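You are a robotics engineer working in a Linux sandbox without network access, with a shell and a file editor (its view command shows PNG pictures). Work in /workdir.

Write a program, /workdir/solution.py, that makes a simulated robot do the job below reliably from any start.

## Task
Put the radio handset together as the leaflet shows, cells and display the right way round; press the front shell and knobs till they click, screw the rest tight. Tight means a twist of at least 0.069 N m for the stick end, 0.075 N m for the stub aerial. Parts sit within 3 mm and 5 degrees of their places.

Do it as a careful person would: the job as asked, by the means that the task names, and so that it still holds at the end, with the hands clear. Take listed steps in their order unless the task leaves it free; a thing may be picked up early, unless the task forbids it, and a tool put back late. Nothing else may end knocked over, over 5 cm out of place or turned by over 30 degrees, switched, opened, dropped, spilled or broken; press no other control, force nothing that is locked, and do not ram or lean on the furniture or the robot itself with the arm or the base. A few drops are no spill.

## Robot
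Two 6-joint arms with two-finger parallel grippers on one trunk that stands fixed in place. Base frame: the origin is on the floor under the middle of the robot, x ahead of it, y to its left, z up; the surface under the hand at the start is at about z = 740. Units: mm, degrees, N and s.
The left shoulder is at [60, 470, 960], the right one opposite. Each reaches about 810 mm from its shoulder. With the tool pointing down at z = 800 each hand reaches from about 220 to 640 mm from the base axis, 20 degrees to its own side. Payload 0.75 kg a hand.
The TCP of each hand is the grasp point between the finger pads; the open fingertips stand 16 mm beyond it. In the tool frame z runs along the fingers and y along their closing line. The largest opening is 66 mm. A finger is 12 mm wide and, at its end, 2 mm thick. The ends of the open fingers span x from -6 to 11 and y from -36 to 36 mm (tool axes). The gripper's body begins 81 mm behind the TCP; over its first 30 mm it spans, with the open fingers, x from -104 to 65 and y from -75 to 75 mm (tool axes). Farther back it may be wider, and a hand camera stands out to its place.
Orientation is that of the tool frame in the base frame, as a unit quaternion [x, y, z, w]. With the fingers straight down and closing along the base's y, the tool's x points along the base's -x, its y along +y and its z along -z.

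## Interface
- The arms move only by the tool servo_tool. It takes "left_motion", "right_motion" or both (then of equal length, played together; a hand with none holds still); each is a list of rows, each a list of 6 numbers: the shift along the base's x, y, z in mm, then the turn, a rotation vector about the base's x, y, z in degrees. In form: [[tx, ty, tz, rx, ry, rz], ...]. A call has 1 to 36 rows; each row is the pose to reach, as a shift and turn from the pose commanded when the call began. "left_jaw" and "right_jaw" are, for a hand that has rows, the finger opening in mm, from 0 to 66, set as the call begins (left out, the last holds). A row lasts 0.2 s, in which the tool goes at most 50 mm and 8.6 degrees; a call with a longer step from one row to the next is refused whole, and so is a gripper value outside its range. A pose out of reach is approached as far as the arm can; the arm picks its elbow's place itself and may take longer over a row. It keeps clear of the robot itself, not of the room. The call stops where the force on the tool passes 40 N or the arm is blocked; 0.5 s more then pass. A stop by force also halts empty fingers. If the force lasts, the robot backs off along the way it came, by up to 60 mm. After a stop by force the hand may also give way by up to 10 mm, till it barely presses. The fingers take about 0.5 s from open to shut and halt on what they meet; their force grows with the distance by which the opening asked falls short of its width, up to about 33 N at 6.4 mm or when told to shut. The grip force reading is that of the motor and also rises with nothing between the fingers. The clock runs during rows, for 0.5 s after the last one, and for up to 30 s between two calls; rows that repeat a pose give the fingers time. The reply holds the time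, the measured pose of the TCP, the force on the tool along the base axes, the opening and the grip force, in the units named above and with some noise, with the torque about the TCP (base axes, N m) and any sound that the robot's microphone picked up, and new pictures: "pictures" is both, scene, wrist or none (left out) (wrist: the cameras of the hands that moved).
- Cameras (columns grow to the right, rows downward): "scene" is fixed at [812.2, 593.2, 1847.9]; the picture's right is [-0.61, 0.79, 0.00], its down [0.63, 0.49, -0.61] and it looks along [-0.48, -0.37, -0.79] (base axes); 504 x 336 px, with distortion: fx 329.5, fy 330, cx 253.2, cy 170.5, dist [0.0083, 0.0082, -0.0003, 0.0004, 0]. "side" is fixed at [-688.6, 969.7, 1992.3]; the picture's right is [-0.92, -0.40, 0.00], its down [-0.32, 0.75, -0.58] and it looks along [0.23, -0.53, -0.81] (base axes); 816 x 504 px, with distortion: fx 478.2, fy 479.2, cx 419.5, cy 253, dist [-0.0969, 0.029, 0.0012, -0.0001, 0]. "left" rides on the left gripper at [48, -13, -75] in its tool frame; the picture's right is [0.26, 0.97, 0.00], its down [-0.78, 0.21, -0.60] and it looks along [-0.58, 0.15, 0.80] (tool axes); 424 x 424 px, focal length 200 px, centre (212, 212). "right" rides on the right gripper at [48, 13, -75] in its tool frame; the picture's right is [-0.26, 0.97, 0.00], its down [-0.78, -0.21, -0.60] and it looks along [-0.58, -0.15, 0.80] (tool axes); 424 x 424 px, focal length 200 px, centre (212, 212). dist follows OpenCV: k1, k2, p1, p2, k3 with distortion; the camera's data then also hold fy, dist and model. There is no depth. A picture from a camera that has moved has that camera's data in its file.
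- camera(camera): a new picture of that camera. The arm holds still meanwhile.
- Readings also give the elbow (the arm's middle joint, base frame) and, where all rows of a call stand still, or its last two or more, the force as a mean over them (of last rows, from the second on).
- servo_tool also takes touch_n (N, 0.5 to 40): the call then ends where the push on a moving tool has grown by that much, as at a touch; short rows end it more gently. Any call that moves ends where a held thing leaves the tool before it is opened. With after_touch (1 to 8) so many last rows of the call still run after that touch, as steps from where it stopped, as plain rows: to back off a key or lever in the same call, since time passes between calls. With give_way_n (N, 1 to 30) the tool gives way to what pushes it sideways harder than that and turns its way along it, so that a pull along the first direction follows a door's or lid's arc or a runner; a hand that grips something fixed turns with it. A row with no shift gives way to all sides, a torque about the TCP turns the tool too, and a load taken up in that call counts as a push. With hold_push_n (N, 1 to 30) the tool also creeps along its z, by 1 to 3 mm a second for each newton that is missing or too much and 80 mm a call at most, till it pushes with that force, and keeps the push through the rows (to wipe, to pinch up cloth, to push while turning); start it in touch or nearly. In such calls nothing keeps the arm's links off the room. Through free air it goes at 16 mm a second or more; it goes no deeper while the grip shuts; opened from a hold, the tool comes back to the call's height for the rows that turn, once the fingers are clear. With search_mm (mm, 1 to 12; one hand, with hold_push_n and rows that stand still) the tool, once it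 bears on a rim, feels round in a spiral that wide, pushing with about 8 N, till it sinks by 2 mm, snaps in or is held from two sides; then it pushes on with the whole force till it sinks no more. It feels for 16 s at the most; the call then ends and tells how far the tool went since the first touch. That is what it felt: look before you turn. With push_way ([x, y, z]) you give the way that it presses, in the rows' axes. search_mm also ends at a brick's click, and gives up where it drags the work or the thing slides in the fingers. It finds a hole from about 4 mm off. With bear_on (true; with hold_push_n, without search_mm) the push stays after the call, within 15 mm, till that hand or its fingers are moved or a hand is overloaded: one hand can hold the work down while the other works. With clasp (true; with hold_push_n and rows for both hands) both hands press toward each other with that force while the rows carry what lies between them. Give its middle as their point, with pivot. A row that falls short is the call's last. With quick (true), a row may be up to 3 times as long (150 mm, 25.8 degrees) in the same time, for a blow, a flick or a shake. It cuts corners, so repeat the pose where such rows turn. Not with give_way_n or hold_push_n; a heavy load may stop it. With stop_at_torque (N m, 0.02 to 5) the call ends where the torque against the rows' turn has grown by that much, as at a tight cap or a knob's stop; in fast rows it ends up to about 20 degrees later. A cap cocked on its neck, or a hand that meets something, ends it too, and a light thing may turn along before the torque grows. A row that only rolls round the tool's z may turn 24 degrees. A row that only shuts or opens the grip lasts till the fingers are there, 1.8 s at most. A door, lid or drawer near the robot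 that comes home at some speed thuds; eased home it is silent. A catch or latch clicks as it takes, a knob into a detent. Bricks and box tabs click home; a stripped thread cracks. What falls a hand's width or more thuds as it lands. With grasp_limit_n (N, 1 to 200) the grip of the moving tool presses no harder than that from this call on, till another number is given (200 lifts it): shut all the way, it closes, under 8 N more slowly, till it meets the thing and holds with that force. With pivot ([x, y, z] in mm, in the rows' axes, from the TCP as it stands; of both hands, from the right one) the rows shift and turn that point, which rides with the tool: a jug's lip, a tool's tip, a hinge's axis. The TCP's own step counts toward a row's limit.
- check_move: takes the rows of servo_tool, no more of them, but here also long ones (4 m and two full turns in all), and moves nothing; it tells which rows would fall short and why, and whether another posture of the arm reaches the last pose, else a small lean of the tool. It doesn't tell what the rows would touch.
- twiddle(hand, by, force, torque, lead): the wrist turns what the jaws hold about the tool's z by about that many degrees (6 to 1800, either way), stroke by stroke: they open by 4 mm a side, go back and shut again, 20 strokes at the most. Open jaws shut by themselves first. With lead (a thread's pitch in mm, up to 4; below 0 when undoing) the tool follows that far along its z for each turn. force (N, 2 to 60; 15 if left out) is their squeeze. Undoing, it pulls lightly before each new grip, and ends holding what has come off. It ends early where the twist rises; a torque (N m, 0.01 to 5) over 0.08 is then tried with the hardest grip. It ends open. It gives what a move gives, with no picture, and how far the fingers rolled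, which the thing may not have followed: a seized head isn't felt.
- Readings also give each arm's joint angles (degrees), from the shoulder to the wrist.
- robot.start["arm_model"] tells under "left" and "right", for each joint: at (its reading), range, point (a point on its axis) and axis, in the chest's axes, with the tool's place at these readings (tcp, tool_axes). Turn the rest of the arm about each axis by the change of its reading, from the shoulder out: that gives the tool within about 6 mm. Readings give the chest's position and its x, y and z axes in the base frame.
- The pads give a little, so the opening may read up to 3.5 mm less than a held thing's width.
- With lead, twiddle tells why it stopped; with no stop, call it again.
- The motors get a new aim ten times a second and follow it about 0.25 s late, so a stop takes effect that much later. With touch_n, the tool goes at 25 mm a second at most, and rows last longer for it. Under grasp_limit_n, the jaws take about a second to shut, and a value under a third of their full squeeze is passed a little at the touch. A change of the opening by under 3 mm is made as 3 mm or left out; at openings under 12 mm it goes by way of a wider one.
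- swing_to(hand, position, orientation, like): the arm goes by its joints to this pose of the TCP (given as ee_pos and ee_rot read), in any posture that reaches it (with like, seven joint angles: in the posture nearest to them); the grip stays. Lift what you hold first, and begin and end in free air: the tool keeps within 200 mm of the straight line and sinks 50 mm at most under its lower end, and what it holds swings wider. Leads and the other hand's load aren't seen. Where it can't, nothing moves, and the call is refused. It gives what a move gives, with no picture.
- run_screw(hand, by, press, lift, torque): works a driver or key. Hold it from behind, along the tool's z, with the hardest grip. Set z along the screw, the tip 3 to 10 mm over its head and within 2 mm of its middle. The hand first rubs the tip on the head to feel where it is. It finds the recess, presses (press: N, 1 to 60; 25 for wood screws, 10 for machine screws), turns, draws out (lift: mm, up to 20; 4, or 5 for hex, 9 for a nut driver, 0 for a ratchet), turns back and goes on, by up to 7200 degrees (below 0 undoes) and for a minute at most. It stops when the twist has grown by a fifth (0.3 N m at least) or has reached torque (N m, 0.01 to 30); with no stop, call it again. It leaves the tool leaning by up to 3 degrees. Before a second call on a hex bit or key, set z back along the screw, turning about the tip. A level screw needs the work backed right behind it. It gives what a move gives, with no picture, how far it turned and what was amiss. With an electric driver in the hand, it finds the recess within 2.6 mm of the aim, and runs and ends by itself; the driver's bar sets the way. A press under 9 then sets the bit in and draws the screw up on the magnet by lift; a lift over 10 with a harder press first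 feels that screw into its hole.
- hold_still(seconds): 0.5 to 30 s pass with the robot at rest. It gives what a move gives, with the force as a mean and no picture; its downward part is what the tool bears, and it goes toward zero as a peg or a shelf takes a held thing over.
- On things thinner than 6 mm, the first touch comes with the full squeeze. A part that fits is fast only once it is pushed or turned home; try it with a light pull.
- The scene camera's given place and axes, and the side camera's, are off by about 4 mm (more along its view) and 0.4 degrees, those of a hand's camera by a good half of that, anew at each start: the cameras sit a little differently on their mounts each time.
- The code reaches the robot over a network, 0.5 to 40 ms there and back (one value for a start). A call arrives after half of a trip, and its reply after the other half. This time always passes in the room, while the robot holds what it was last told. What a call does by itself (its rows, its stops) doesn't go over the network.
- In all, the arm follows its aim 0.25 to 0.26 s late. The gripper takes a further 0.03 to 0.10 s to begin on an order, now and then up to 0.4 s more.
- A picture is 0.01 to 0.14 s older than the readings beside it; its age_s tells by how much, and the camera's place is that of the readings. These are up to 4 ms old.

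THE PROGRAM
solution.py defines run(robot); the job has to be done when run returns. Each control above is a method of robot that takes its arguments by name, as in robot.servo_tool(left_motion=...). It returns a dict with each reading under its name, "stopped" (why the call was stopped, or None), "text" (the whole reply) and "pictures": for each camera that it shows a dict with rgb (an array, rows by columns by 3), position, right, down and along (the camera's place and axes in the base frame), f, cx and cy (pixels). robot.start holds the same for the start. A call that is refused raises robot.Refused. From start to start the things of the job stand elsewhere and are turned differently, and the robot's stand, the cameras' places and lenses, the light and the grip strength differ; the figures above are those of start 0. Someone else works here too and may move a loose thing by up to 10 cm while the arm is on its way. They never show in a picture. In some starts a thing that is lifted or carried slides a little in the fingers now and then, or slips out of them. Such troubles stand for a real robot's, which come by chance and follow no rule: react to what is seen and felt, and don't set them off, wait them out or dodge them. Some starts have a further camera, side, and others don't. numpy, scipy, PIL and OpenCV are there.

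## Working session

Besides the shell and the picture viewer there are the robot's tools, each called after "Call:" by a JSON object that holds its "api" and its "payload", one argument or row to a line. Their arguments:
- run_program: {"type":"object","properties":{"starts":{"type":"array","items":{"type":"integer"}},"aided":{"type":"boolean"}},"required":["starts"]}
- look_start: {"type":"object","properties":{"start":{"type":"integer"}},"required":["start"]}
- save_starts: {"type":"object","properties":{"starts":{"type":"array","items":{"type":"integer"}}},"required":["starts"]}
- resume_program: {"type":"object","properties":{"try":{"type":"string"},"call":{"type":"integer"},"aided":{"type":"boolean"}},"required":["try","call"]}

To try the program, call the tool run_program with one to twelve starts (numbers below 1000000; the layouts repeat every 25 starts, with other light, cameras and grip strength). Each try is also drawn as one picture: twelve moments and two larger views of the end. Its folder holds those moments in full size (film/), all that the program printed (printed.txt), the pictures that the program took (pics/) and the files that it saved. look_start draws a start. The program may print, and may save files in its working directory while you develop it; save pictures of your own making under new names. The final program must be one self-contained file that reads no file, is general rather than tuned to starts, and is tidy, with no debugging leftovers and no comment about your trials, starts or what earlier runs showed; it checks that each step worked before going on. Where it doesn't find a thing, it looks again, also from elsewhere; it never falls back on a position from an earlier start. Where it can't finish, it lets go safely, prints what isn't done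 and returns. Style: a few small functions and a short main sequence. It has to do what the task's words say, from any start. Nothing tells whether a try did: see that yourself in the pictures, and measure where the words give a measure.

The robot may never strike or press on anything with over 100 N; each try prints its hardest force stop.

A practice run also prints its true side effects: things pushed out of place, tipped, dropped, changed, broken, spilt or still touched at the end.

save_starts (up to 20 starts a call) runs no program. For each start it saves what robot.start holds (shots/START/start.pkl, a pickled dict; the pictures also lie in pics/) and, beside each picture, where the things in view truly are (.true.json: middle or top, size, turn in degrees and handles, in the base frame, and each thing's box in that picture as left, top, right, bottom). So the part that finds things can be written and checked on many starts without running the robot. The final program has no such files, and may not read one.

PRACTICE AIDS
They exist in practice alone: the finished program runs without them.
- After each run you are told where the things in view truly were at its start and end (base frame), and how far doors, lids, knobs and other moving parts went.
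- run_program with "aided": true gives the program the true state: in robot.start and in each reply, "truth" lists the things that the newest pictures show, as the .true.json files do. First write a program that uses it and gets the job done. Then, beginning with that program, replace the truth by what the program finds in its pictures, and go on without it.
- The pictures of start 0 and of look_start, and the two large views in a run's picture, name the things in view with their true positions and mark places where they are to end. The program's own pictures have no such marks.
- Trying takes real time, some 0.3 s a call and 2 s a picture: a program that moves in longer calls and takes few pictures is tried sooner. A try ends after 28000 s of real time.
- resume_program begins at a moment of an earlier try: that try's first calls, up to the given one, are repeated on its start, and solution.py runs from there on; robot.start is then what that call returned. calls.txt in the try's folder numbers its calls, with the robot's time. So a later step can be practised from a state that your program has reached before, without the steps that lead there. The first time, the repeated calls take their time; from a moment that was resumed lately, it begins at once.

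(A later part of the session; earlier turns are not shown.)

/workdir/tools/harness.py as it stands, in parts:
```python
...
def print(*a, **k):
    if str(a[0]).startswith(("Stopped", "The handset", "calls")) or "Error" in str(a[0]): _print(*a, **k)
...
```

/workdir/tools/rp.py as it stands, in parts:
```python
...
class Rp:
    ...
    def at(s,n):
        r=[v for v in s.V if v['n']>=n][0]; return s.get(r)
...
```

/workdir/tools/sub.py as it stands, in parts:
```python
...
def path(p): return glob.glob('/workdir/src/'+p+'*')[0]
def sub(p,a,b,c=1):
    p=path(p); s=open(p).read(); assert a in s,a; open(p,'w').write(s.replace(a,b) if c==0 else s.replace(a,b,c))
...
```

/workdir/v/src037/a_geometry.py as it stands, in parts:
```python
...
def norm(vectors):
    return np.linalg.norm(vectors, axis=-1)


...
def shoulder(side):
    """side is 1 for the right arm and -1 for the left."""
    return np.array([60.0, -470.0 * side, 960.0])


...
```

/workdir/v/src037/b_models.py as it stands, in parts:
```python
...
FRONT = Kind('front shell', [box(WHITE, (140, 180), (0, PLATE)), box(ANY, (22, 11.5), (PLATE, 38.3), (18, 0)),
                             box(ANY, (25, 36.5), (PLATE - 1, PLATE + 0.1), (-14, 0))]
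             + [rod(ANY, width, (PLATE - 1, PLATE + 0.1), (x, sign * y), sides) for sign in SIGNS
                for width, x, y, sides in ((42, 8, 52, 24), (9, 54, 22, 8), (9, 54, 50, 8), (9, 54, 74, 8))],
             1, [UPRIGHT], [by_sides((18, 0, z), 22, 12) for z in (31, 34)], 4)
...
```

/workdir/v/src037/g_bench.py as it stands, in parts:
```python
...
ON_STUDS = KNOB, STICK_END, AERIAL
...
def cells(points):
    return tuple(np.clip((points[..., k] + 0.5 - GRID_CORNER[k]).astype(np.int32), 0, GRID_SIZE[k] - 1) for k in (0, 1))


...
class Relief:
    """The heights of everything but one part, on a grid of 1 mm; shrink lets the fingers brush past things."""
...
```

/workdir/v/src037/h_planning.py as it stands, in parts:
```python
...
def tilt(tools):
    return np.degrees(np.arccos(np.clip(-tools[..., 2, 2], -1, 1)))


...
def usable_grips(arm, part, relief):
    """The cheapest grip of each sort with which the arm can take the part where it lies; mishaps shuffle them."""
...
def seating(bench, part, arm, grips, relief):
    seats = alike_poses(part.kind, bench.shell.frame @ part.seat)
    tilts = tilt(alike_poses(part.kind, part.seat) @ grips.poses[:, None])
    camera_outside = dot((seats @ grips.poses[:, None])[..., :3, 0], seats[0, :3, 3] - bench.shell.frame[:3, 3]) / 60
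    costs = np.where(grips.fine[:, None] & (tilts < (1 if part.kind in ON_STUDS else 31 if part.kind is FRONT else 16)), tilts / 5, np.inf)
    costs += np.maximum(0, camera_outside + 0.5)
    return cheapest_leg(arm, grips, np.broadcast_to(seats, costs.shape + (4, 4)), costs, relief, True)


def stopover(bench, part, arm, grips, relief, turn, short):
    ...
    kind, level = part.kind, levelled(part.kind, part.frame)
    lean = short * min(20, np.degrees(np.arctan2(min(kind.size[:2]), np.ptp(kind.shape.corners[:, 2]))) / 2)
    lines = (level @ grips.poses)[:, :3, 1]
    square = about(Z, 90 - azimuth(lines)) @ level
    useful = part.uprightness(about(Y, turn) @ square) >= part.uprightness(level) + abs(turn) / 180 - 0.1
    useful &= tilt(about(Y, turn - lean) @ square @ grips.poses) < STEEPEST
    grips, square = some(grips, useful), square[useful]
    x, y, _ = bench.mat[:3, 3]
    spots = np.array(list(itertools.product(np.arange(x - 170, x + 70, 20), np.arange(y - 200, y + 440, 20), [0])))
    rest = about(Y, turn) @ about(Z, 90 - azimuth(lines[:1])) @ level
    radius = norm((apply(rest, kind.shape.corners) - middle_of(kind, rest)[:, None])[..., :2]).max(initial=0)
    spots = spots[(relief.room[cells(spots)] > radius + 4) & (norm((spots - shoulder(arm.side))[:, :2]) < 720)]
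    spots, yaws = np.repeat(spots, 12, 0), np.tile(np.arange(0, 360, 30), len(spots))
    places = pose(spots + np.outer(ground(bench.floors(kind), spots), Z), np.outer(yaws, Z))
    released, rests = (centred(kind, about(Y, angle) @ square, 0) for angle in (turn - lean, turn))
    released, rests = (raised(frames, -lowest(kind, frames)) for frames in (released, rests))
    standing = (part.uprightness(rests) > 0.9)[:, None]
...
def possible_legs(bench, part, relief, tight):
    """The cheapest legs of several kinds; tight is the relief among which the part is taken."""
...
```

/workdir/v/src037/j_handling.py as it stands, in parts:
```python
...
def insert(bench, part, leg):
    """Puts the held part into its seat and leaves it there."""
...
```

```bash
cd /workdir; cat src/i_watching.py; cat tools/rp.py; cat tools/build.py; cat tools/s.sh
```

```text
# ---------------------------------------------------------------- moving about and looking

# Where the right arm looks from (the left mirrors it): position, azimuth off its own line, lean and roll.
SURVEY = [(400, -400, 930, 0, 0, 0), (380, -400, 920, -60, 20, -150), (580, -130, 940, 0, 30, -150),
          (470, -90, 920, 0, 10, 20), (350, -340, 960, 90, 10, 100), (510, -70, 940, 60, 30, 160),
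          (500, -80, 940, -60, 30, 150), (550, -260, 940, -90, 30, 160), (480, -370, 940, -60, 30, 140),
          (600, -360, 920, -60, 30, 150)]
SURVEY_OF_SITE = [(450, -620, 980, 0, 10, 120), (330, -560, 1000, 0, 0, 0)]
CLEAREST_FIRST = [FRONT, *GIMBALS, CELL, DISPLAY, RADIO, AERIAL, *TOGGLES, KNOB, POT, STICK_END]
HANDSET_BULK = Shape([box(GREY, (150, 190), (0, 18))] + SHELL_SOLIDS[-3:], 10)
NO_LOAD, PINCH = np.empty((0, 3)), np.array([PAD_MIDDLE, 0, FINGERTIP - 4])
IN_HAND = np.array([0.5, 0.5, 0.6, 1, 1, 0.5])


def parked(arm):
    return tool_at((300, -470 * arm.side, 1000), 0)


def travel(bench, arm, target, relief, load=NO_LOAD, **options):
    """Goes to the target just over everything on the way; load is points in the tool's frame."""
    if abs(arm.other.tool[1, 3]) < 380:
        travel(bench, arm.other, parked(arm.other), relief)
    points = np.vstack([finger_points(max(arm.opening, options.get('opening', 0))), BODY_POINTS, load])
    for level in min(arm.tool[2, 3], target[2, 3]) + np.arange(0, 260, 10):
        ends = [end if end[2, 3] >= level else arm.within_reach(raised(end, level - end[2, 3]))
                for end in (arm.tool, target)]
        across = np.linspace(*arm.joints_for(np.array(ends)), 40)
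        if relief.gap(apply(arm.true_pose(across), points)).min() > 15:
            break
    steps = step_between(*forward(arm.side, np.array([across[:-1], across[1:]])))
    count = int(max(norm(steps[:, :3]).sum() / (24 if len(load) else 36), norm(steps[:, 3:]).sum() / 6)) + 2
    arm.follow(np.vstack([arm.line(arm.tool, ends[0], 20), np.linspace(across[0], across[-1], count)[1:],
                          arm.line(ends[1], target, 20)]), learn=0, **options)


def park(bench, arm):
    if bench.backdrop is not None:
        travel(bench, arm, parked(arm), Relief(bench))
    arm.swing(parked(arm))


def survey(bench):
    """Pictures of the whole bench from both hands, each time from somewhat different places."""
    views, aside = [], 25 * np.sin(2 * bench.surveys)
    bench.surveys += 1
    for arm in bench.arms:
        park(bench, arm)
    for arm in bench.arms:
        for x, y, z, off, lean, roll in SURVEY + SURVEY_OF_SITE * (arm is bench.left):
            point = np.array([x - abs(aside), (y + aside) * arm.side, z])
            with contextlib.suppress(Mishap):
                arm.swing(tool_at(point, azimuth(point - shoulder(arm.side)) + off * arm.side, lean, roll * arm.side))
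            views.append(arm.look(shade=0))
        arm.swing(parked(arm))
    return views


def get_bearings(bench, views):
    """Finds the mat, and calibrates the arms and their cameras against it."""
    for arm in bench.arms:
        balance_white(arm, views)
    for view in views:
        view.develop()
    bench.mat = find_mat(views)
    for reaches in ((70, 50, 35, 24, 16, 10), (10, 6, 4, 3, 2, 2, 2)):
        for arm in bench.arms:
            calibrate(arm, [view for view in views if view.arm is arm], bench.mat, reaches)
        drift = np.mean([arm.errors[12:15] for arm in bench.arms], 0) * (1, 1, 0)
        bench.mat = shifted(bench.mat, -drift)
        for arm in bench.arms:
            arm.errors[12:15] -= drift
        for view in views:
            view.locate()
    bench.shell.frame = bench.mat


def take_stock(bench, views):
    """Finds all loose parts, and the clutter round them."""
    loose = [part for part in bench.parts if not part.seated]
    votes = Votes(views, *bench.mat[:2, 3] + PARTS_AREA + [(0, 0), (0, 170 * bench.shell.seated)])
    taken = [(HANDSET_BULK, bench.shell.frame)] + [(part.kind.shape, part.frame) for part in bench.parts if part.seated]
    for kind in CLEAREST_FIRST:
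        parts = [part for part in loose if part.kind is kind]
        frames = [frame for frame, _ in find(bench, kind, len(parts), votes, taken)] if parts else []
        taken += [(kind.shape, frame) for frame in frames]
        for part, frame in itertools.zip_longest(parts, frames):
            part.frame = frame
    bench.backdrop = backdrop(bench, views)


def viewpoints(arm, point, distance, relief, slant):
    """Tool poses from which the arm's camera has the point well in sight, at most so far from the vertical."""
    way = azimuth(point - shoulder(arm.side))
    tools = np.array([tool_at((0, 0, 0), way + off, lean, roll)
                      for off, lean in [(0, 0)] + list(itertools.product(range(-90, 91, 45), (15, 30, 45)))
                      for roll in range(-180, 180, 30)])
    sight = apply(tools @ arm.mount(), distance * unit(np.array([[0, -0.35, 1]])))[:, 0]
    steep = unit(sight - (tools @ arm.mount())[:, :3, 3])[:, 2] < -np.cos(np.radians(slant))
    tools = shifted(tools, point - sight)
    tools = tools[steep & (awkwardness(arm, tools) < 4)]
    return tools[relief.gap(apply(tools, np.vstack([finger_points(WIDE_OPEN), BODY_POINTS]))) > 15]


def look_around(bench, point, distance, count, shade=HAND_SHADE):
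    """Views of a point from different sides."""
    relief, views = Relief(bench), []
    for slant in (45, 70):
        arm, tools = max(((arm, viewpoints(arm, point, distance, relief, slant)) for arm in bench.arms),
                         key=lambda choice: len(choice[1]))
        if len(tools) >= 3 * count:
            break
    else:
        raise Mishap('no way to look at it')
    eyes = (tools @ arm.mount())[:, :3, 3]
    for _ in range(min(count, len(tools))):
        apart = np.min([norm(eyes - view.camera[:3, 3]) for view in views] + [np.full(len(eyes), distance)], 0)
        best = np.argmax(apart - abs(arm.joints_for(tools) - arm.joints).max(-1) / 4)
        travel(bench, arm, tools[best], relief, opening=WIDE_OPEN)
        views.append(arm.look(shade))
    return views


def same_place(kind, before, after, distance, angle):
    return (norm(middle_of(kind, after) - middle_of(kind, before)) < distance
            and norm(step_between(before, nearest_alike(kind, after, before))[3:]) < angle)


def track(bench, part, view):
    """A loose part's pose from a close view of where it should be; the ground tells how far off a small one is."""
    kind, middle, floors = part.kind, middle_of(part.kind, part.frame), bench.floors(part.kind)
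    others = nearby(bench.things(part), middle, kind.shape.radius + 40)
    frames = np.array([snapped(view, kind.shape, frame, middle, (1, 0.35), others)
                       for frame in (part.frame, set_down(kind, levelled(kind, part.frame), floors))])
    if part is not bench.shell and bench.over_handset(middle):
        frame, good = frames[0], quality([view], kind.shape, frames[:1], others)[0]
    else:
        frame, good = best_pose(kind, [view], frames, floors, others, 5)
        sight, gap = middle_of(kind, frame) - view.camera[:3, 3], ground_gap(kind, frame, floors)
        if kind.size[0] < 30 and abs(gap) < 12 and unit(sight)[2] < -0.6:
            frame = shifted(frame, -gap * sight / sight[2])
    if good < SEEN - 0.06:
        bench.doubted.append(middle)
        raise Mishap('it is not where it was')
    return nearest_alike(kind, frame, part.frame)


def track_handset(bench, view, others):
    """Updates the handset's pose from a close view."""
    seen = bench.outer_shell()
    others = others + [(part.kind.shape, part.frame) for part in bench.parts if part.seated and part is not seen]
    shape = seen.kind.shape
    for steps in ((1, 0.4), (2.2, 1, 0.4)):
        frame = snapped(view, shape, seen.frame, view.tool[:3, 3], steps, others)
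        (frame,), ((shown, edges),), _ = fit([view], shape, frame[None], SLIDING, (3, 2, 2), others)
        if shown > 0.53 * (edges + 20):
            return bench.shift_handset(frame @ inv(seen.frame) @ bench.shell.frame)
    raise Mishap('the handset is not where it was')


def track_in_hand(part, view, held):
    """The part's pose in the tool's frame, from a view of it between the fingers, down which it may have slid."""
    moves = lattice(np.arange(-5, 5.1, 0.5), (-0.6, 0, 0.6), np.arange(-3, 10.1, 0.5), 0, range(-4, 5, 2), 0)
    x, y, z, _, turn, _ = moves.T
    surprise = (x / 2) ** 2 + (y / 0.6) ** 2 + (turn / 2) ** 2 + np.minimum((z / 1.2) ** 2, 4 + ((z - 4) / 3) ** 2)
    frames = view.tool @ nudged_about(PINCH, held, moves)
    frame = frames[np.argmax(sharpness(view, part.kind.shape, view.tool @ held, frames) - 0.007 * surprise)]
    return inv(view.tool) @ fit([view], part.kind.shape, frame[None], IN_HAND, (3, 2, 2))[0][0]


def shows_seated(bench, part, view):
    """1 if the view shows the part in its seat, -1 if it shows it beside or above it, and else 0."""
    kind, seat, others = part.kind, bench.seat_of(part), bench.things(part)
    frame = snapped(view, kind.shape, seat, middle_of(kind, seat), (1, 0.35), others)
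    if quality([view], kind.shape, frame[None], others)[0] < 0.35:
        return 0
    return 1 if same_place(kind, seat, frame, 2.2, 5) else -1


def seat_votes(bench, parts, views):
    """For each part, how many more of the views show it in its seat than out of it."""
    votes = np.zeros(len(parts))
    for view in views:
        with contextlib.suppress(Mishap):
            track_handset(bench, view, [])
            votes += [shows_seated(bench, part, view) for part in parts]
    return votes


def look_over(bench, parts):
    """Looks whether the parts are all still in their seats."""
    for part, votes in zip(parts, seat_votes(bench, parts, look_around(bench, bench.shell.frame[:3, 3], 200, 3))):
        part.in_doubt = votes < 1


def search(bench, kind, frame, views, taken):
    """The pose of a thing that the views show at the frame or round it, or None."""
    point = middle_of(kind, frame)
    votes = Votes(views, point - 150, point + 150)
    frame, good = best_pose(kind, views, frame[None], bench.floors(kind), nearby(taken, point, 100), 10)
    found = [(frame, good * credibility(bench, votes, kind, frame))]
    if found[0][1] < SEEN + 0.2:
        found += find(bench, kind, 1, votes, taken)
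    frame, good = max(found, key=lambda item: item[1])
    if good < SEEN:
        raise Mishap(f'the {kind.name} is not in sight')
    return frame


def seek_nearby(bench, part):
    """Looks for a part round the place where it was last."""
    point = middle_of(part.kind, part.frame)
    views = look_around(bench, np.r_[point[:2], MAT_TOP], 230, 5, shade=0.3)
    if part.leg and bench.over_handset(point) and seat_votes(bench, [part], views)[0] >= 2:
        part.frame, part.seated = bench.seat_of(part), True
    else:
        part.frame = search(bench, part.kind, part.frame, views, bench.things(part))


def seek(bench, part):
    """Looks for a part nearby, and then all over the bench."""
    if part.frame is not None:
        with contextlib.suppress(Mishap):
            return seek_nearby(bench, part)
    take_stock(bench, survey(bench))
    if part.frame is None:
        raise Mishap('it is not in sight')


def seek_handset(bench):
    """Looks whether the handset is in its place, and else all round it."""
    with contextlib.suppress(Mishap):
        return track_handset(bench, look_around(bench, bench.shell.frame[:3, 3], 200, 1)[0], [])
    outer = bench.outer_shell()
    parts = [outer] + ([part for part in bench.parts if part.seated] if outer is bench.shell else [bench.shell])
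    solids = [(colour, apply(part.seat, corners)) for part in parts for colour, corners in part.kind.shape.solids]
    views = look_around(bench, bench.shell.frame[:3, 3], 300, 5, shade=0.3)
    bench.shift_handset(search(bench, Kind('handset', solids, 1, [UPRIGHT], [], 5), bench.shell.frame, views, []))


def check_hole(bench, part):
    """Looks aslant at one end of a stick end, and turns its pose over if the hole proves to be at the top."""
    relief, middle, axis = Relief(bench), middle_of(part.kind, part.frame), part.frame[:3, 2]

    def cost(choice):
        arm, tool = choice
        return abs(abs(dot(unit((tool @ arm.mount())[:3, 3] - middle), axis)) - 0.77) + awkwardness(arm, tool) / 15

    choices = [(arm, tool) for arm in bench.arms for tool in viewpoints(arm, middle, 140, relief, 70)]
    if not choices:
        return
    arm, tool = min(choices, key=cost)
    travel(bench, arm, tool, relief, opening=WIDE_OPEN)
    view = arm.look()
    frame = track(bench, part, view)
    eye = view.camera[:3, 3] - middle
    face = frame @ pose(Z * part.kind.size[2] * (dot(eye, frame[:3, 2]) > 0))
    inner, outer = (view.sample(view.pixels(apply(face, rod(ANY, width, [0])[1]))[0])[:, 0] for width in (3, 10))
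    if (np.median(outer) - inner.min() > 0.3) == (dot(eye, axis) > 0):
        part.frame = centred(part.kind, part.frame @ UPSIDE_DOWN, middle)


from lib import *
class Rp:
    def __init__(s,run):
        s.dir=[d for d in sorted(glob.glob(f'/workdir/runs/{run}*'))][0] if '_' not in run else '/workdir/runs/'+run
        s.V,s.calls=pickle.load(open(s.dir+'/rec.pkl','rb'))
    def at(s,n):
        r=[v for v in s.V if v['n']>=n][0]; return s.get(r)
    def get(s,r):
        b=Bench.__new__(Bench); b.arms=b.right,b.left=[Arm.__new__(Arm) for _ in 'ab']; b.shell,b.parts=Part(BACK,UPRIGHT,0),leaflet(); st=r['state']
        for a,d in zip(b.arms,st['arms']): vars(a).update(d)
        for p,d in zip([b.shell]+b.parts,st['parts']): vars(p).update(d)
        b.mat=st['mat']; b.doubted=[]
        for p in b.parts: p.leg=p.leg and Leg(*p.leg)._replace(arm=b.left)
        if not hasattr(s,'bd'): f=s.dir+'/ck/backdrop.npz'; s.bd=np.load(f)['arr_0'] if os.path.exists(f) else None
        b.backdrop=s.bd
        if s.bd is not None and b.mat is not None:
            if not hasattr(s,'cl'): mark_clutter(b); s.cl=b.clutter
            b.clutter=s.cl
        v=View(b.arms[r['arm']=='left'],cv2.imdecode(r['png'],1),r.get('shade',.8)); v.n=r['n']; v.tag=r['tag']; v.held=r['held']; v.truth=r['truth']
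        return b,([b.shell]+b.parts)[r['part']],v
    def all(s,tag=''):
        for r in s.V:
            if tag in r['tag'] and r['part']>=0: yield s.get(r)
def crop(v,p,items,r=60,scale=3): return label(draw(v,items,scale,roi_of(v,p,r)),v.n)
"""build.py [last=N] [resume=run:call] | final"""
import glob,sys,json
s=''.join(open(f).read() for f in sorted(glob.glob('/workdir/src/*.py')))
cfg={}
for a in sys.argv[1:]:
    if '=' in a:
        k,v=a.split('='); cfg[k]=[glob.glob('/workdir/runs/'+v.split(':')[0]+'*')[0].split('/')[-1],int(v.split(':')[1])] if k=='resume' else json.loads(v)
json.dump(cfg,open('/workdir/v/cfg.json','w'))
open('/workdir/solution.py','w').write(s if 'final' in sys.argv else s+open('/workdir/tools/harness.py').read())
awk -v a=$2 -v b=$3 '{n=substr($1,2)+0} n>=a && n<=b' /workdir/runs/${1/_/_start}/log.txt | grep -vE "${5:-^$}" | sed "s/  */ /g; s/move \['\([a-z_]*\)'\]/\1/" | cut -c1-${4:-130}
```

```bash
cd /workdir; cat > tools/t458.py <<'E'
import sys; sys.path.insert(0,'/workdir/tools')
from rp import *
R=Rp('037_start458')
for n in (437,):
    b,p,v=R.at(n)
    print(v.n,v.tag,p.kind.name,p.frame[:3,3].round(),b.mat[:3,3].round(),b.shell.frame[:3,3].round())
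    relief=Relief(b,p)
    for leg in possible_legs(b,p,relief,relief):
        print(round(leg.cost,1),leg.arm and leg.arm.name,leg.final,leg.target is not None and leg.target[:3,3].round())
    g=usable_grips(b.left,p,relief); print('left grips',g.costs.round(1),tilt(p.frame@g.poses).round(),g.fine)
    h=relief.heights; img=np.clip((h-735)*5,0,255).astype(np.uint8); img=cv2.cvtColor(img,cv2.COLOR_GRAY2BGR)
    rad=norm(p.kind.shape.corners[:,:2]).max(); print('radius',rad)
    img[relief.room>rad+4]=(0,160,0)
    c=cells(p.frame[:3,3]); cv2.circle(img,(int(c[1]),int(c[0])),5,(0,0,255),-1)
    c=cells(shoulder(-1)); cv2.circle(img,(int(c[1]),-40),540,(255,0,0),1); cv2.circle(img,(int(c[1]),-40),600,(255,0,0),1)
    cv2.imwrite('/workdir/v/a.png',img[100:620,300:1500])
E
python tools/t458.py; grep -n "plan" runs/037_start458/log.txt | grep -i gimbal | head -8 | cut -c1-200
```

```text
439 move_on/approach red gimbal [427. -81. 754.] [ 454. -121.  754.] [409. 366. 741.]
inf None None False
inf None None False
inf None None False
35.8 left False [464. -81. 754.]
43.1 left False [468. -83. 765.]
43.1 left False [468. -83. 766.]
inf None None False
inf None None False
32.9 right False [464. -81. 754.]
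39.2 right False [469. -81. 762.]
39.2 right False [468. -83. 762.]
left grips [1.7 1.  1.4 2.  2.6 3.6 8.  5.4 4.1 3.3 2.6 2.  1.4 1.  4.2 7.4 6.  5.1 4.3 3.5 2.8 2.2 1.7 1.3 1.6 1.6 1.3 1.7 2.2 2.8 3.5 4.3 5.1 8. ] [20. 25. 30. 35. 40. 45. 60. 55. 50. 45. 40. 35. 30. 25. 20. 65. 60. 55. 50. 45. 40. 35. 30. 25. 20. 20. 25. 30. 35. 40. 45. 50. 55. 60.] [ True  True  True  True  True  True  True  True  True  True  True  True  True  True  True False False False False False False False False False False False False False False False False False False False]
radius 34.64823227814083
```

View /workdir/v/a.png

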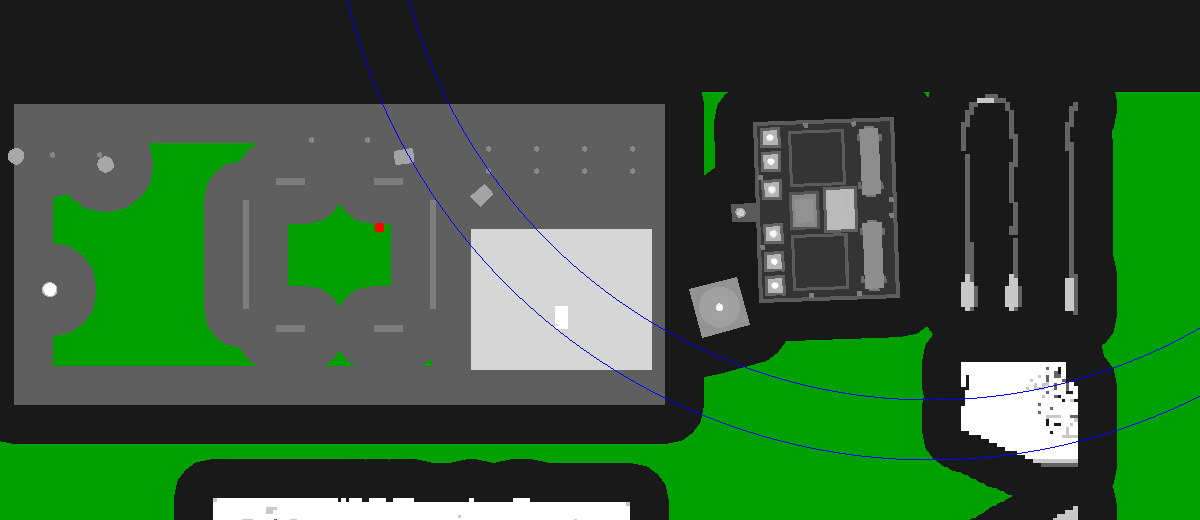

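```bash
cd /workdir; cat tools/sub.py; python - <<'E'
import sys; sys.path.insert(0,'/workdir/tools')
from sub import *
sub('h',"""    costs = np.where(grips.fine[:, None] & (tilts < (1 if part.kind in ON_STUDS else 31 if part.kind is FRONT else 16)), tilts / 5, np.inf)
""","""    steepest = 1 if part.kind in ON_STUDS else 31 if part.kind is FRONT or part.steps > 5 else 16
    costs = np.where(grips.fine[:, None] & (tilts < steepest), tilts / 5, np.inf)
""")
sub('h',"np.arange(x - 170, x + 70, 20), np.arange(y - 200, y + 440, 20)","np.arange(x - 170, x + 150, 20), np.arange(y - 200, y + 560, 20)")
E
python tools/build.py; time python tools/t458.py | head -14; cat tools/lib.py | head -20
```

```text
import glob,re
def path(p): return glob.glob('/workdir/src/'+p+'*')[0]
def sub(p,a,b,c=1):
    p=path(p); s=open(p).read(); assert a in s,a; open(p,'w').write(s.replace(a,b) if c==0 else s.replace(a,b,c))
def fn(p,name,new):
    """replace top-level def/class or method `name` (with its indentation) by new text"""
    p=path(p); s=open(p).read()
    m=re.search(r'^( *)(def|class) '+name+r'\b.*\n(?:\1 .*\n|\n)*',s,re.M); assert m,name
    old=m.group(0); tail=old[len(old.rstrip('\n')):]
    open(p,'w').write(s[:m.start()]+(new.strip('\n')+tail if new else '')+s[m.end():])
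439 move_on/approach red gimbal [427. -81. 754.] [ 454. -121.  754.] [409. 366. 741.]
inf None None False
inf None None False
inf None None False
22.0 left False [584. 399. 740.]
inf None None False
inf None None False
32.9 right False [464. -81. 754.]
left grips [1.7 1.  1.4 2.  2.6 3.6 8.  5.4 4.1 3.3 2.6 2.  1.4 1.  4.2 7.4 6.  5.1 4.3 3.5 2.8 2.2 1.7 1.3 1.6 1.6 1.3 1.7 2.2 2.8 3.5 4.3 5.1 8. ] [20. 25. 30. 35. 40. 45. 60. 55. 50. 45. 40. 35. 30. 25. 20. 65. 60. 55. 50. 45. 40. 35. 30. 25. 20. 20. 25. 30. 35. 40. 45. 50. 55. 60.] [ True  True  True  True  True  True  True  True  True  True  True  True  True  True  True False False False False False False False False False False False False False False False False False False False]
radius 34.64823227814083
import os; os.environ['OPENBLAS_NUM_THREADS']='1'
import glob,pickle,sys,time
exec(compile(''.join(open(f).read() for f in sorted(glob.glob('/workdir/src/*.py'))),'/workdir/v/all.py','exec'))
open('/workdir/v/all.py','w').write(''.join(open(f).read() for f in sorted(glob.glob('/workdir/src/*.py'))))
np.set_printoptions(linewidth=220,suppress=True,precision=2)
def draw(view,items,scale=3,roi=None,others=()):
    """items: (shape,frame[,colour])"""
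    im=view.rgb[...,::-1]; x0,y0,x1,y1=roi if roi is not None else (0,0,424,424)
    M=np.array([[scale,0,(-x0+.5)*scale-.5],[0,scale,(-y0+.5)*scale-.5]])
    im=cv2.warpAffine(np.ascontiguousarray(im),M,(int((x1-x0)*scale),int((y1-y0)*scale)),flags=cv2.INTER_CUBIC)
    for it in items:
        which,index,border,origin,lever,tangent,middle=outline(view,it[0],it[1][None],others) if it[0] is not FINGER else fo(view,it[1])
        for u in view.pixels(origin+lever)[0]@M[:,:2].T+M[:,2]:
            if abs(u).max()<1e4: cv2.circle(im,tuple((u*16).astype(int)),10,it[2] if len(it)>2 else (255,255,0),-1,cv2.LINE_AA,4)
    return im
def fo(view,f):
    p=apply(f,FINGER.points); return 0,0,0,p,p*0,0,0
def roi_of(view,p,r):
    u,d=view.pixels(np.array(p,float)); return (u[0]-r,u[1]-r,u[0]+r,u[1]+r)
def sheet(ims,cols,name='v/a.png'):
real	0m2.230s
user	0m1.884s
sys	0m0.271s
```

```bash
cd /workdir; sh tools/s.sh 037_461 108 135 170 ; echo; sh tools/s.sh 037_472 118 140 170
```

```text
[109] lift [ 1.9 -0.2 0.4 0.1 -0.3 -0. ] F [0.0, -0.1, -2.0] w 16.8
[110] lift [ 0.6 0.9 -0.6 -0.2 -0.1 -0.2] F [-0.2, 0.2, -2.8] w 16.8
[113] in hand moved [ 1.2 0.1 -2.5 0. 0.2 0.2]
[113] handset moved [ 0.5 -0.1 -0.2 0.2 0.1 -0.1]
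[114] sinks_in [ 0.3 0.1 -0.2 -0.2 -0.1 0. ] F [0.2, -0.6, 2.1] w 16.8
[115] sinks_in [ 0.7 0.2 2.5 -0.2 -0.3 -0. ] F [-0.2, 0.7, 5.3] w 16.8
[116] STOP stopped in row 2 (left hand): it sank and bears again, or is held from two sides; the commanded pose is now the measured one
[116] FEEL [ 2.6 -3.3 -7.8 0.2 -0.2 0.2] [-1.7, -0.1, 5.0] : it sank and bears again, or is held from two sides; the commanded pose is now the measured
[117] sinks_in [ 0.3 -0. 4.8 0. 0. 0.1] F [-6.6, 2.2, 17.1] w 16.8
[117] sinks True [ 3.6 -3.2 3.8 -0. -0.4 0.2]
[119] let_go [-0.2 -0.1 -1.4 -0. 0.1 -0. ] F [1.3, 0.0, -2.2] w 28.1
[120] let_go [-0.7 0.1 -1.4 -0.1 0.1 -0.1] F [-0.1, -0.2, -3.3] w 28.1
[123] handset moved [-1.7 -4.3 0.1 0.3 -0.1 -0.4]
[123] shows seated -1 truth err [ 2.6 1.3 -7.1] tilt 112 yaw -164.0
[123] MISHAP move_on/insert/check_seat it is not in its seat
[123] == part 2 cell real 265s cpu 25s
[124] free_hands [ 0.7 0.4 1. 0.1 -0.4 -0. ] F [0.4, 0.3, -3.3] w 66.0
[125] free_hands [ 0.7 -0.2 1.2 -0. -0. -0.2] F [0.3, -0.4, -3.1] w 66.0
[127] handset moved [ 0.1 0.3 -0.3 -0.1 -0.1 0.1]
[127] SEEK

[119] lift [0.1 0.1 0.5 0.1 0.2 0.1] F [-0.5, 0.6, -3.6] w 16.9
[120] lift [-0.8 0.1 -0. 0.1 0.3 0.1] F [2.1, -1.3, -2.8] w 16.9
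[122] in hand moved [-0.8 0.6 0.6 0.1 -1.1 -0.2]
[122] handset moved [-0.4 1.1 -0.2 0.1 -0. -0.1]
[123] sinks_in [ 2.8 0.8 0.9 0.1 -0.3 0.2] F [-2.8, -1.9, 1.7] w 16.9
[124] sinks_in [ 2.6 -0.1 1.2 0.3 -0.2 -0.3] F [4.5, 0.3, -2.1] w 16.9
[125] sinks_in [ 2.3 -0.5 1.2 0. -0.2 -0.2] F [3.8, -0.3, -2.2] w 16.9
[126] sinks_in [ 0.3 -0.5 0. -0. 0. -0.3] F [4.8, -0.9, -2.4] w 16.9
[127] sinks_in [-2.1 -0.9 1.2 -0.1 0.4 0.2] F [-1.2, -0.5, 5.5] w 16.9
[128] sinks_in [ 1.6 0.8 5.2 0.1 -0.5 0.2] F [-0.5, -0.6, 12.3] w 16.9
[128] sinks True [-0.5 -0. 4.2 -0. -0.1 0.4]
[130] let_go [ 0. 0.9 -0.8 0.1 0.1 -0. ] F [-0.4, 0.0, -2.2] w 27.9
[131] let_go [ 0.8 -1. 0.6 0.1 0.1 -0.1] F [-1.0, 0.5, -1.9] w 27.9
[133] handset moved [ 0.1 0.1 0.1 -0.3 0.1 -0. ]
[133] shows seated -1 truth err [ 3.6 3.5 -6.1] tilt 11 yaw -179.0
[133] MISHAP move_on/insert/check_seat it is not in its seat
[133] == part 2 cell real 263s cpu 25s
[134] free_hands [-0.8 -0.1 1.5 -0.1 -0.2 0. ] F [-0.6, -1.3, -2.6] w 65.8
[135] free_hands [-0.5 0.3 0.3 0. 0. 0. ] F [-0.4, 0.1, -2.6] w 65.8
[137] handset moved [ 0.4 -0.5 0.2 -0. 0.1 -0. ]
[137] SEEK
```

```bash
cd /workdir; cat src/a_geometry.py src/b_models.py
```

```text
"""Assembles the radio handset with two soft arms and their hand cameras.

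Lengths are in mm, angles in degrees, and a pose is a 4 x 4 matrix in the base frame.
"""
import collections
import contextlib
import itertools

import cv2
import numpy as np
from scipy.spatial import ConvexHull
from scipy.spatial.transform import Rotation

TABLE_TOP, MAT_TOP = 740.0, 754.0
X, Y, Z = np.eye(3)


# ---------------------------------------------------------------- geometry

def pose(position=(0, 0, 0), turn=(0, 0, 0)):
    """A pose from a position and a rotation vector; either may be a stack."""
    position, turn = np.broadcast_arrays(np.asarray(position, float), np.asarray(turn, float))
    out = np.zeros(turn.shape[:-1] + (4, 4))
    rotations = Rotation.from_rotvec(np.radians(turn.reshape(-1, 3))).as_matrix()
    out[..., :3, :3] = rotations.reshape(turn.shape[:-1] + (3, 3))
    out[..., :3, 3], out[..., 3, 3] = position, 1
    return out


def about(axis, angle):
    return pose(turn=np.multiply.outer(angle, axis))


def apply(frame, points):
    return points @ np.swapaxes(frame[..., :3, :3], -1, -2) + frame[..., None, :3, 3]


def nudged(frame, step):
    """The frame shifted along the base axes and turned about its own origin."""
    step = np.asarray(step, float)
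    out = pose(turn=step[..., 3:]) @ frame
    out[..., :3, 3] = frame[..., :3, 3] + step[..., :3]
    return out


def nudged_about(point, frame, step):
    return pose(point + step[..., :3], step[..., 3:]) @ pose(-point) @ frame


def shifted(frame, shift):
    return pose(shift) @ frame


def raised(frame, height):
    return shifted(frame, np.multiply.outer(height, Z))


def step_between(start, end):
    """The inverse of nudged."""
    turn = end[..., :3, :3] @ np.swapaxes(start[..., :3, :3], -1, -2)
    vector = np.degrees(Rotation.from_matrix(turn.reshape(-1, 3, 3)).as_rotvec())
    return np.concatenate([end[..., :3, 3] - start[..., :3, 3], vector.reshape(turn.shape[:-1])], -1)


def norm(vectors):
    return np.linalg.norm(vectors, axis=-1)


def unit(vectors):
    return vectors / (norm(vectors)[..., None] + 1e-12)


def dot(a, b):
    return np.einsum('...i,...i->...', a, b)


def lattice(*axes):
    """All combinations of the values along the axes, as rows."""
    return np.stack(np.meshgrid(*axes, indexing='ij'), -1).reshape(-1, len(axes)).astype(float)


def grown(heights, radius):
    return cv2.dilate(heights, cv2.getStructuringElement(cv2.MORPH_ELLIPSE, (int(2 * radius) | 1,) * 2))


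inv = np.linalg.inv


def box(colour, size, heights, at=(0, 0)):
    corners = itertools.product((-size[0] / 2, size[0] / 2), (-size[1] / 2, size[1] / 2), heights)
    return colour, np.array(list(corners)) + (*at, 0)


def rod(colour, width, heights, at=(0, 0), sides=16):
    """An upright cylinder, or a cone where width is given for each height."""
    angles = np.arange(sides) * 2 * np.pi / sides
    radii = np.broadcast_to(width, len(heights)) / (1 + np.cos(np.pi / sides))
    return colour, np.array([(at[0] + r * np.cos(a), at[1] + r * np.sin(a), z)
                             for r, z in zip(radii, heights) for a in angles])


def spread_over(hull, spacing):
    """Evenly spread points on a hull's faces, with their normals."""
    a, b, c = np.swapaxes(hull.points[hull.simplices], 0, 1)
    count = int(hull.area / spacing ** 2) + 1
    faces = np.searchsorted(np.cumsum(norm(np.cross(b - a, c - a))), (np.arange(count) + 0.5) / count * 2 * hull.area)
    u, v = np.sort(np.outer((0.7549, 0.5698), np.arange(count) + 1) % 1, axis=0)[..., None]
    return zip(a[faces] * u + b[faces] * (v - u) + c[faces] * (1 - v), hull.equations[faces, :3])


class Shape:
    """Convex solids, each with a colour, with points along their edges and patches on their faces."""

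    def __init__(self, solids, spacing=2.0):
        self.solids, self.spacing = solids, spacing
        self.corners = np.vstack([corners for _, corners in solids])
        self.radius = norm(self.corners).max()
        planes, samples, patches = [], [], []
        for colour, corners in solids:
            hull = ConvexHull(corners)
            planes.append(np.unique(hull.equations.round(4), axis=0))
            patches += [(*patch, colour) for patch in spread_over(hull, 2 * spacing)]
            for face, neighbours in enumerate(hull.neighbors):
                for k, other in enumerate(neighbours):
                    normals = hull.equations[[face, other], :3]
                    if other > face and dot(*normals) < 0.9999:
                        a, b = corners[np.delete(hull.simplices[face], k)]
                        count = max(1, round(norm(b - a) / spacing))
                        samples += [(a + (b - a) * (i + 0.5) / count, (b - a) / count, normals,
                                     corners.mean(0), colour) for i in range(count)]
        self.points, self.tangents, self.normals, self.middles, self.colours = map(np.array, zip(*samples))
        self.sharp = dot(self.normals[:, 0], self.normals[:, 1]) < 0.8
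        self.first_plane = np.cumsum([0] + [len(p) for p in planes[:-1]])
        self.planes = np.vstack(planes).T.astype(np.float32)
        points, normals, colours = map(np.array, zip(*patches))
        bare = self.distance(points + 0.1 * normals) > 0
        self.patches = points[bare], normals[bare], colours[bare]

    def heights(self, points):
        return points.astype(np.float32) @ self.planes[:3] + self.planes[3]

    def distance(self, points):
        """How far each point lies outside the shape; never more than the true distance."""
        return np.maximum.reduceat(self.heights(points), self.first_plane, -1).min(-1)

    def hides(self, eye, points, margin=-0.25):
        """Whether the shape, grown by the margin, stands between the eye and each point."""
        start, end = self.heights(eye) - margin, self.heights(points) - margin
        with np.errstate(all='ignore'):
            crossing = start / (start - end)
        enters = np.maximum.reduceat(np.where(start > 0, np.where(end > 0, 2, crossing), 0), self.first_plane, -1)
        leaves = np.minimum.reduceat(np.where(end > 0, crossing, 1), self.first_plane, -1)
        return (enters < leaves).any(-1)


# ---------------------------------------------------------------- kinematics

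UPPER_ARM, UPPER_ARM_BEND, FOREARM, HAND = 305.84, 11.23, 300.05, 199.8


def shoulder(side):
    """side is 1 for the right arm and -1 for the left."""
    return np.array([60.0, -470.0 * side, 960.0])


def forward(side, joints):
    waist, lift, elbow, twist, wrist, roll = np.moveaxis(joints, -1, 0)
    links = [(Z * side, waist, 0), (Y, lift + UPPER_ARM_BEND, UPPER_ARM), (Y, elbow - UPPER_ARM_BEND, FOREARM),
             (Z * side, twist, 0), (Y, wrist, HAND), (Z * side, roll, 0)]
    frame = pose(shoulder(side))
    for axis, angle, length in links:
        frame = frame @ about(axis, angle)
        frame[..., :3, 3] += frame[..., :3, 2] * length
    return frame


def inverse(side, tool):
    """Joint angles for a tool pose; out of reach, the elbow comes out straight."""
    reach = tool[..., :3, 3] - tool[..., :3, 2] * HAND - shoulder(side)
    span = norm(reach)

    def corner(near, far):
        return np.degrees(np.arccos(np.clip((near ** 2 + span ** 2 - far ** 2) / (2 * near * span), -1, 1)))

    waist = np.degrees(np.arctan2(reach[..., 1], reach[..., 0]))
    slope = np.degrees(np.arccos(reach[..., 2] / span))
    lift, forearm = slope - corner(UPPER_ARM, FOREARM) - UPPER_ARM_BEND, slope + corner(FOREARM, UPPER_ARM)
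    rest = about(Y, -forearm) @ about(Z, -waist) @ tool
    twist, roll = np.arctan2(rest[..., 1, 2], rest[..., 0, 2]), np.arctan2(rest[..., 2, 1], -rest[..., 2, 0])
    wrist = np.degrees(np.arccos(np.clip(rest[..., 2, 2], -1, 1)))
    return np.stack([side * waist, lift, forearm - lift, side * np.degrees(twist), wrist, side * np.degrees(roll)], -1)


def jacobian(side, joints):
    return step_between(forward(side, joints), forward(side, joints + np.eye(6) * 0.01)).T / 0.01


def camera_mount(side):
    mount = pose((47.7, 12.65 * side, -75))
    return mount @ about(Z, -90 + 14.85 * side) @ about(X, 36.67) @ about(Z, 180)


# ---------------------------------------------------------------- models

# Each colour is one or two boxes in the space of tones: brightness, red over green, green over blue.
COLOURS = dict(any=[((0, 9), (-9, 9), (-9, 9))],
               mat=[((4.2, 5.6), (-0.24, -0.08), (0.08, 0.22))],
               wood=[((4.4, 5.6), (0.12, 0.26), (0.2, 0.36)), ((5.35, 9), (0, 0.2), (0.2, 0.32))],
               black=[((0, 4.2), (-0.1, 0.15), (-0.04, 0.2)), ((0, 4.6), (-0.03, 0.07), (-0.05, 0.08))],
               grey=[((0, 9), (-0.04, 0.07), (-0.05, 0.08))],
               white=[((4.7, 9), (-0.03, 0.1), (-0.04, 0.13))],
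               screen=[((4.8, 9), (-0.07, 0.02), (0.08, 0.22)), ((5.45, 9), (-0.05, 0.02), (0, 0.2))],
               red=[((0, 9), (0.5, 2), (0, 0.33))],
               orange=[((4.6, 9), (0.33, 0.7), (0.22, 0.48))],
               yellow=[((0, 9), (0.05, 0.35), (0.47, 2))],
               green=[((0, 9), (-1, -0.15), (0.33, 0.62))],
               teal=[((0, 4.45), (-1, -0.02), (0, 0.22)), ((0, 5.3), (-1, -0.27), (-0.01, 0.1))],
               sky=[((4.7, 9), (-0.33, -0.17), (-0.16, -0.05))],
               blue=[((0, 5.2), (-1, -0.12), (-1, -0.2))],
               purple=[((0, 9), (0.08, 0.45), (-1, -0.15))],
               lilac=[((0, 9), (-0.02, 0.12), (-0.14, 0.08))])
COLOUR_RANGES = np.array([(boxes[0], boxes[-1]) for boxes in COLOURS.values()], np.float32)
(ANY, GREEN_MAT, WOOD, BLACK, GREY, WHITE, SCREEN, RED, ORANGE, YELLOW, GREEN, TEAL, SKY, BLUE, PURPLE,
 LILAC) = range(len(COLOURS))
SIGNS = (1, -1)
ROUND = 24


def loft(colour, *levels):
    """A solid through rectangles, each given by its x range, y range and height."""
    return colour, np.array([(x, y, z) for xs, ys, z in levels for x in xs for y in ys])


FINGER = Shape([loft(BLACK, ((-1.6, 8.3), (0, 1.8), 15.8), ((-16, 16.4), (3.9, 19.8), -25)),
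                loft(BLACK, ((-16, 16.4), (3.9, 19.8), -25), ((-26, 23), (6, 27), -50)),
                loft(BLACK, ((8, 22), (6, 24), -38), ((8, 29), (7, 24), -48), ((-26, 29), (7, 24), -81))], 3)
FINGERTIP, PAD_MIDDLE, WIDE_OPEN = 15.8, 3.3, 66
GRIPPER_BODY = Shape([box(BLACK, (64, 156), (-120, -78)), box(BLACK, (44, 56), (-110, -70), (48, 0)),
                      box(BLACK, (80, 60), (-135, -89), (-68, 0)), box(BLACK, (80, 90), (-230, -120))], 5)


def finger_poses(tool, opening):
    return [tool @ np.diag([1, sign, 1, 1]) @ pose((0, opening / 2, 0)) for sign in SIGNS]


def frame_walls(size, wall, heights, at=(0, 0), colour=GREY):
    """Four walls round an opening of the given size."""
    return [box(colour, np.where(axis, wall, np.add(size, 2 * wall)), heights, at + sign * axis * np.add(size, wall) / 2)
            for axis in np.eye(2) for sign in SIGNS]


FLOOR = 4.0
POCKETS = [((15.2, 15.2), 14, (54, sign * y)) for sign in SIGNS for y in (22, 50, 74)] + \
          [((51.2, 51.2), 12, (8, sign * 52)) for sign in SIGNS] + \
          [((25.2, 33.2), 11, (22, 0)), ((29.2, 41.2), 13, (-14, 0))]
SHELL_SOLIDS = (
    [box(GREY, (138, 178), (0, FLOOR))] + frame_walls((134, 174), 3, (0, 12))
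    + [wall for size, top, at in POCKETS for wall in frame_walls(size, 2, (FLOOR, top), at)]
    + [box(GREY, (9.5, 1.6), (FLOOR, 18), (-45, y)) for y in (-81, -13, 13, 81)]
    + [box(GREY, (2.2, 6), (FLOOR, 15), (x, y)) for x in (-34, -56) for y in (-71, -23, 23, 71)]
    + [box(GREY, (3.5, 4), (FLOOR, 19), (x, sign * y)) for sign in SIGNS
       for x, y in ((65, 35), (-65, 8), (18, 85), (-30, 85))]
    + [box(ANY, (3.2, 12.2), (FLOOR, 4.3), (-45, y)) for y in (-59, -35, 35, 59)]
    + [box(ANY, (12.2, 3.2), (FLOOR, 4.3), (-45, y)) for y in (-59, 35)]
    + [box(GREY, (24.5, 17.5), (0, 12), (82.3, 0)), rod(ANY, 9.2, (12, 27.3), (86, 0), 6),
       rod(ANY, (6, 6, 3.6), (27.3, 34, 35.2), (86, 0), 12)])
NEST = [box(GREY, (5.3, 28), (0, 6), (a * 73.5, b * 49)) for a in SIGNS for b in SIGNS] + \
       [box(GREY, (108, 5.3), (0, 6), (0, sign * 93.5)) for sign in SIGNS]
PINS = [rod(GREY, 4.5, (0, 8), at, 6) for at in [(-115, 28), (-115, -28), (-100, -240), (-100, -287), (35, -290)]
        + list(itertools.product((-84, -106), (149, 197, 245, 293)))]
MAT_SIZE, TABLE_EDGE = np.array([300, 650]), -200
MAT = Shape([box(GREEN_MAT, MAT_SIZE - 9.4, (-0.05, 0))], 6)
MAT_WITH_SHELL = Shape(MAT.solids + NEST + SHELL_SOLIDS, 5)
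UPRIGHT, UPSIDE_DOWN = np.eye(4), about(X, 180)
ON_SIDE = [about(Y, 90) @ about(Z, turn) for turn in (0, 90, 180, 270)]


def by_sides(point, along_x, along_y):
    """A hold: the ways to pinch a point, each with the turn that brings y onto the closing line, and the width."""
    return [(point, 90 * k * Z, width) for k, width in enumerate((along_y, along_x) * 2) if width]


def by_round(height, width):
    return [(height * Z, turn * Z, width) for turn in np.arange(ROUND) * 360 / ROUND]


def by_ends(length):
    return [(length / 2 * Z, 90 * sign * X, length) for sign in SIGNS]


class Kind:
    """A kind of part.

    Its first solid is its body. repeats tells how often a full turn about z brings it onto itself, and rests how it
    can lie. Its first hold is the one by which it goes into its seat.
    """

    def __init__(self, name, solids, repeats, rests, holds, spacing=2.0):
        self.name, self.repeats, self.rests, self.holds = name, repeats, np.array(rests), holds
        self.shape = Shape(solids, spacing)
        self.colour, corners = solids[0]
        self.middle, self.size = corners.mean(0), np.ptp(corners, axis=0)
        self.body = Shape([solid for solid in solids if solid[0] == self.colour], 1.5 * spacing)
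        self.body.sharp[:] = False


def toggle(name, colour):
    solids = [box(colour, (13.5, 13.5), (0, 26.3)), rod(ANY, 6.2, (26.3, 33)),
              rod(colour, (3, 4.9, 2.5), (33, 45.8, 47.3), sides=8)]
    return Kind(name + ' toggle', solids, 4, [UPRIGHT, ON_SIDE[0]], [by_sides(20 * Z, 14, 14), by_ends(47)])


def gimbal(name, colour):
    solids = [box(colour, (49, 49), (0, 24.6)), rod(ANY, 39.7, (24.6, 27), sides=20), rod(GREY, 26.7, (26, 27.2)),
              rod(ANY, 6.6, (27, 42), sides=8), rod(ANY, (3.6, 3.6, 2), (42, 48.5, 49.5), sides=8)]
    return Kind(name + ' gimbal', solids, 4, [UPRIGHT, ON_SIDE[0]], [by_sides(19 * Z, 50, 50), by_round(38, 7)], 3)


BACK = Kind('back shell', SHELL_SOLIDS, 1, [UPRIGHT],
            [by_sides((-68.5, y, z), 3, None) for z in (10, 11, 12, 13) for y in (35, 47, 56)], 3)
RADIO = Kind('radio module', [box(PURPLE, (23.4, 31.6), (0, 17)), box(LILAC, (17.5, 22.3), (17, 19.2))],
             2, [UPRIGHT, UPSIDE_DOWN] + ON_SIDE[:2], [by_sides(z * Z, 24, 32) for z in (14, 9)] + [by_ends(19)])
CELL = Kind('cell', [rod(SKY, 18, (0, 53)), rod(RED, 18, (53, 65))], ROUND, [ON_SIDE[0], UPRIGHT],
            [by_round(z, 18) for z in (32.5, 15, 50)], 3)
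DISPLAY = Kind('display', [box(BLACK, (27.4, 39.2), (0, 26.8)), box(SCREEN, (17.4, 34.2), (26, 27.1), (2.9, 0)),
                           box(ORANGE, (4.6, 34.6), (26, 27.1), (-10.5, 0))],
               1, [UPRIGHT, UPSIDE_DOWN] + ON_SIDE, [by_sides(z * Z, 28, 40) for z in (19, 13)] + [by_ends(27)], 3)
TOGGLES = [toggle('red', RED), toggle('yellow', YELLOW), toggle('green', GREEN), toggle('white', WHITE)]
POT = Kind('potentiometer', [box(TEAL, (13.5, 13.5), (0, 20.4)), box(ANY, (13.5, 13.5), (20.4, 26.1)),
                             box(WHITE, (12.5, 12.5), (26, 26.3)), rod(ANY, 7.5, (26.3, 32.2), sides=12),
                             rod(ANY, (4.9, 4.9, 2.5), (32, 38.3, 39.3), sides=8)],
           4, [UPRIGHT, ON_SIDE[0]], [by_sides(20 * Z, 14, 14), by_ends(39)])
GIMBALS = [gimbal('red', RED), gimbal('blue', BLUE)]
PLATE = 24.0
FRONT = Kind('front shell', [box(WHITE, (140, 180), (0, PLATE)), box(ANY, (22, 11.5), (PLATE, 38.3), (18, 0)),
                             box(ANY, (25, 36.5), (PLATE - 1, PLATE + 0.1), (-14, 0))]
             + [rod(ANY, width, (PLATE - 1, PLATE + 0.1), (x, sign * y), sides) for sign in SIGNS
                for width, x, y, sides in ((42, 8, 52, 24), (9, 54, 22, 8), (9, 54, 50, 8), (9, 54, 74, 8))],
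             1, [UPRIGHT], [by_sides((18, 0, z), 22, 12) for z in (31, 34)], 4)
KNOB = Kind('knob', [rod(BLACK, 15.6, (0, 14)), rod(WHITE, 11.3, (13, 14.3))],
            ROUND, [UPRIGHT, UPSIDE_DOWN, ON_SIDE[0]], [by_round(8, 16), by_ends(14)])
STICK_END = Kind('stick end', [rod(YELLOW, (13.4, 13.4, 11.9), (0, 16.8, 17.8)), rod(ANY, 4.5, (-0.1, 1), sides=8)],
                 ROUND, [UPRIGHT, UPSIDE_DOWN, ON_SIDE[0]], [by_round(9.5, 14), by_ends(18)], 1.5)
AERIAL = Kind('aerial', [rod(BLACK, (11.6, 8.3, 5), (18, 79.6, 81.2)), rod(BLACK, 14.4, (0, 18))],
              ROUND, [UPRIGHT, ON_SIDE[0] @ about(Y, 2)], [by_round(13, 15), by_round(35, 11)], 3)
```

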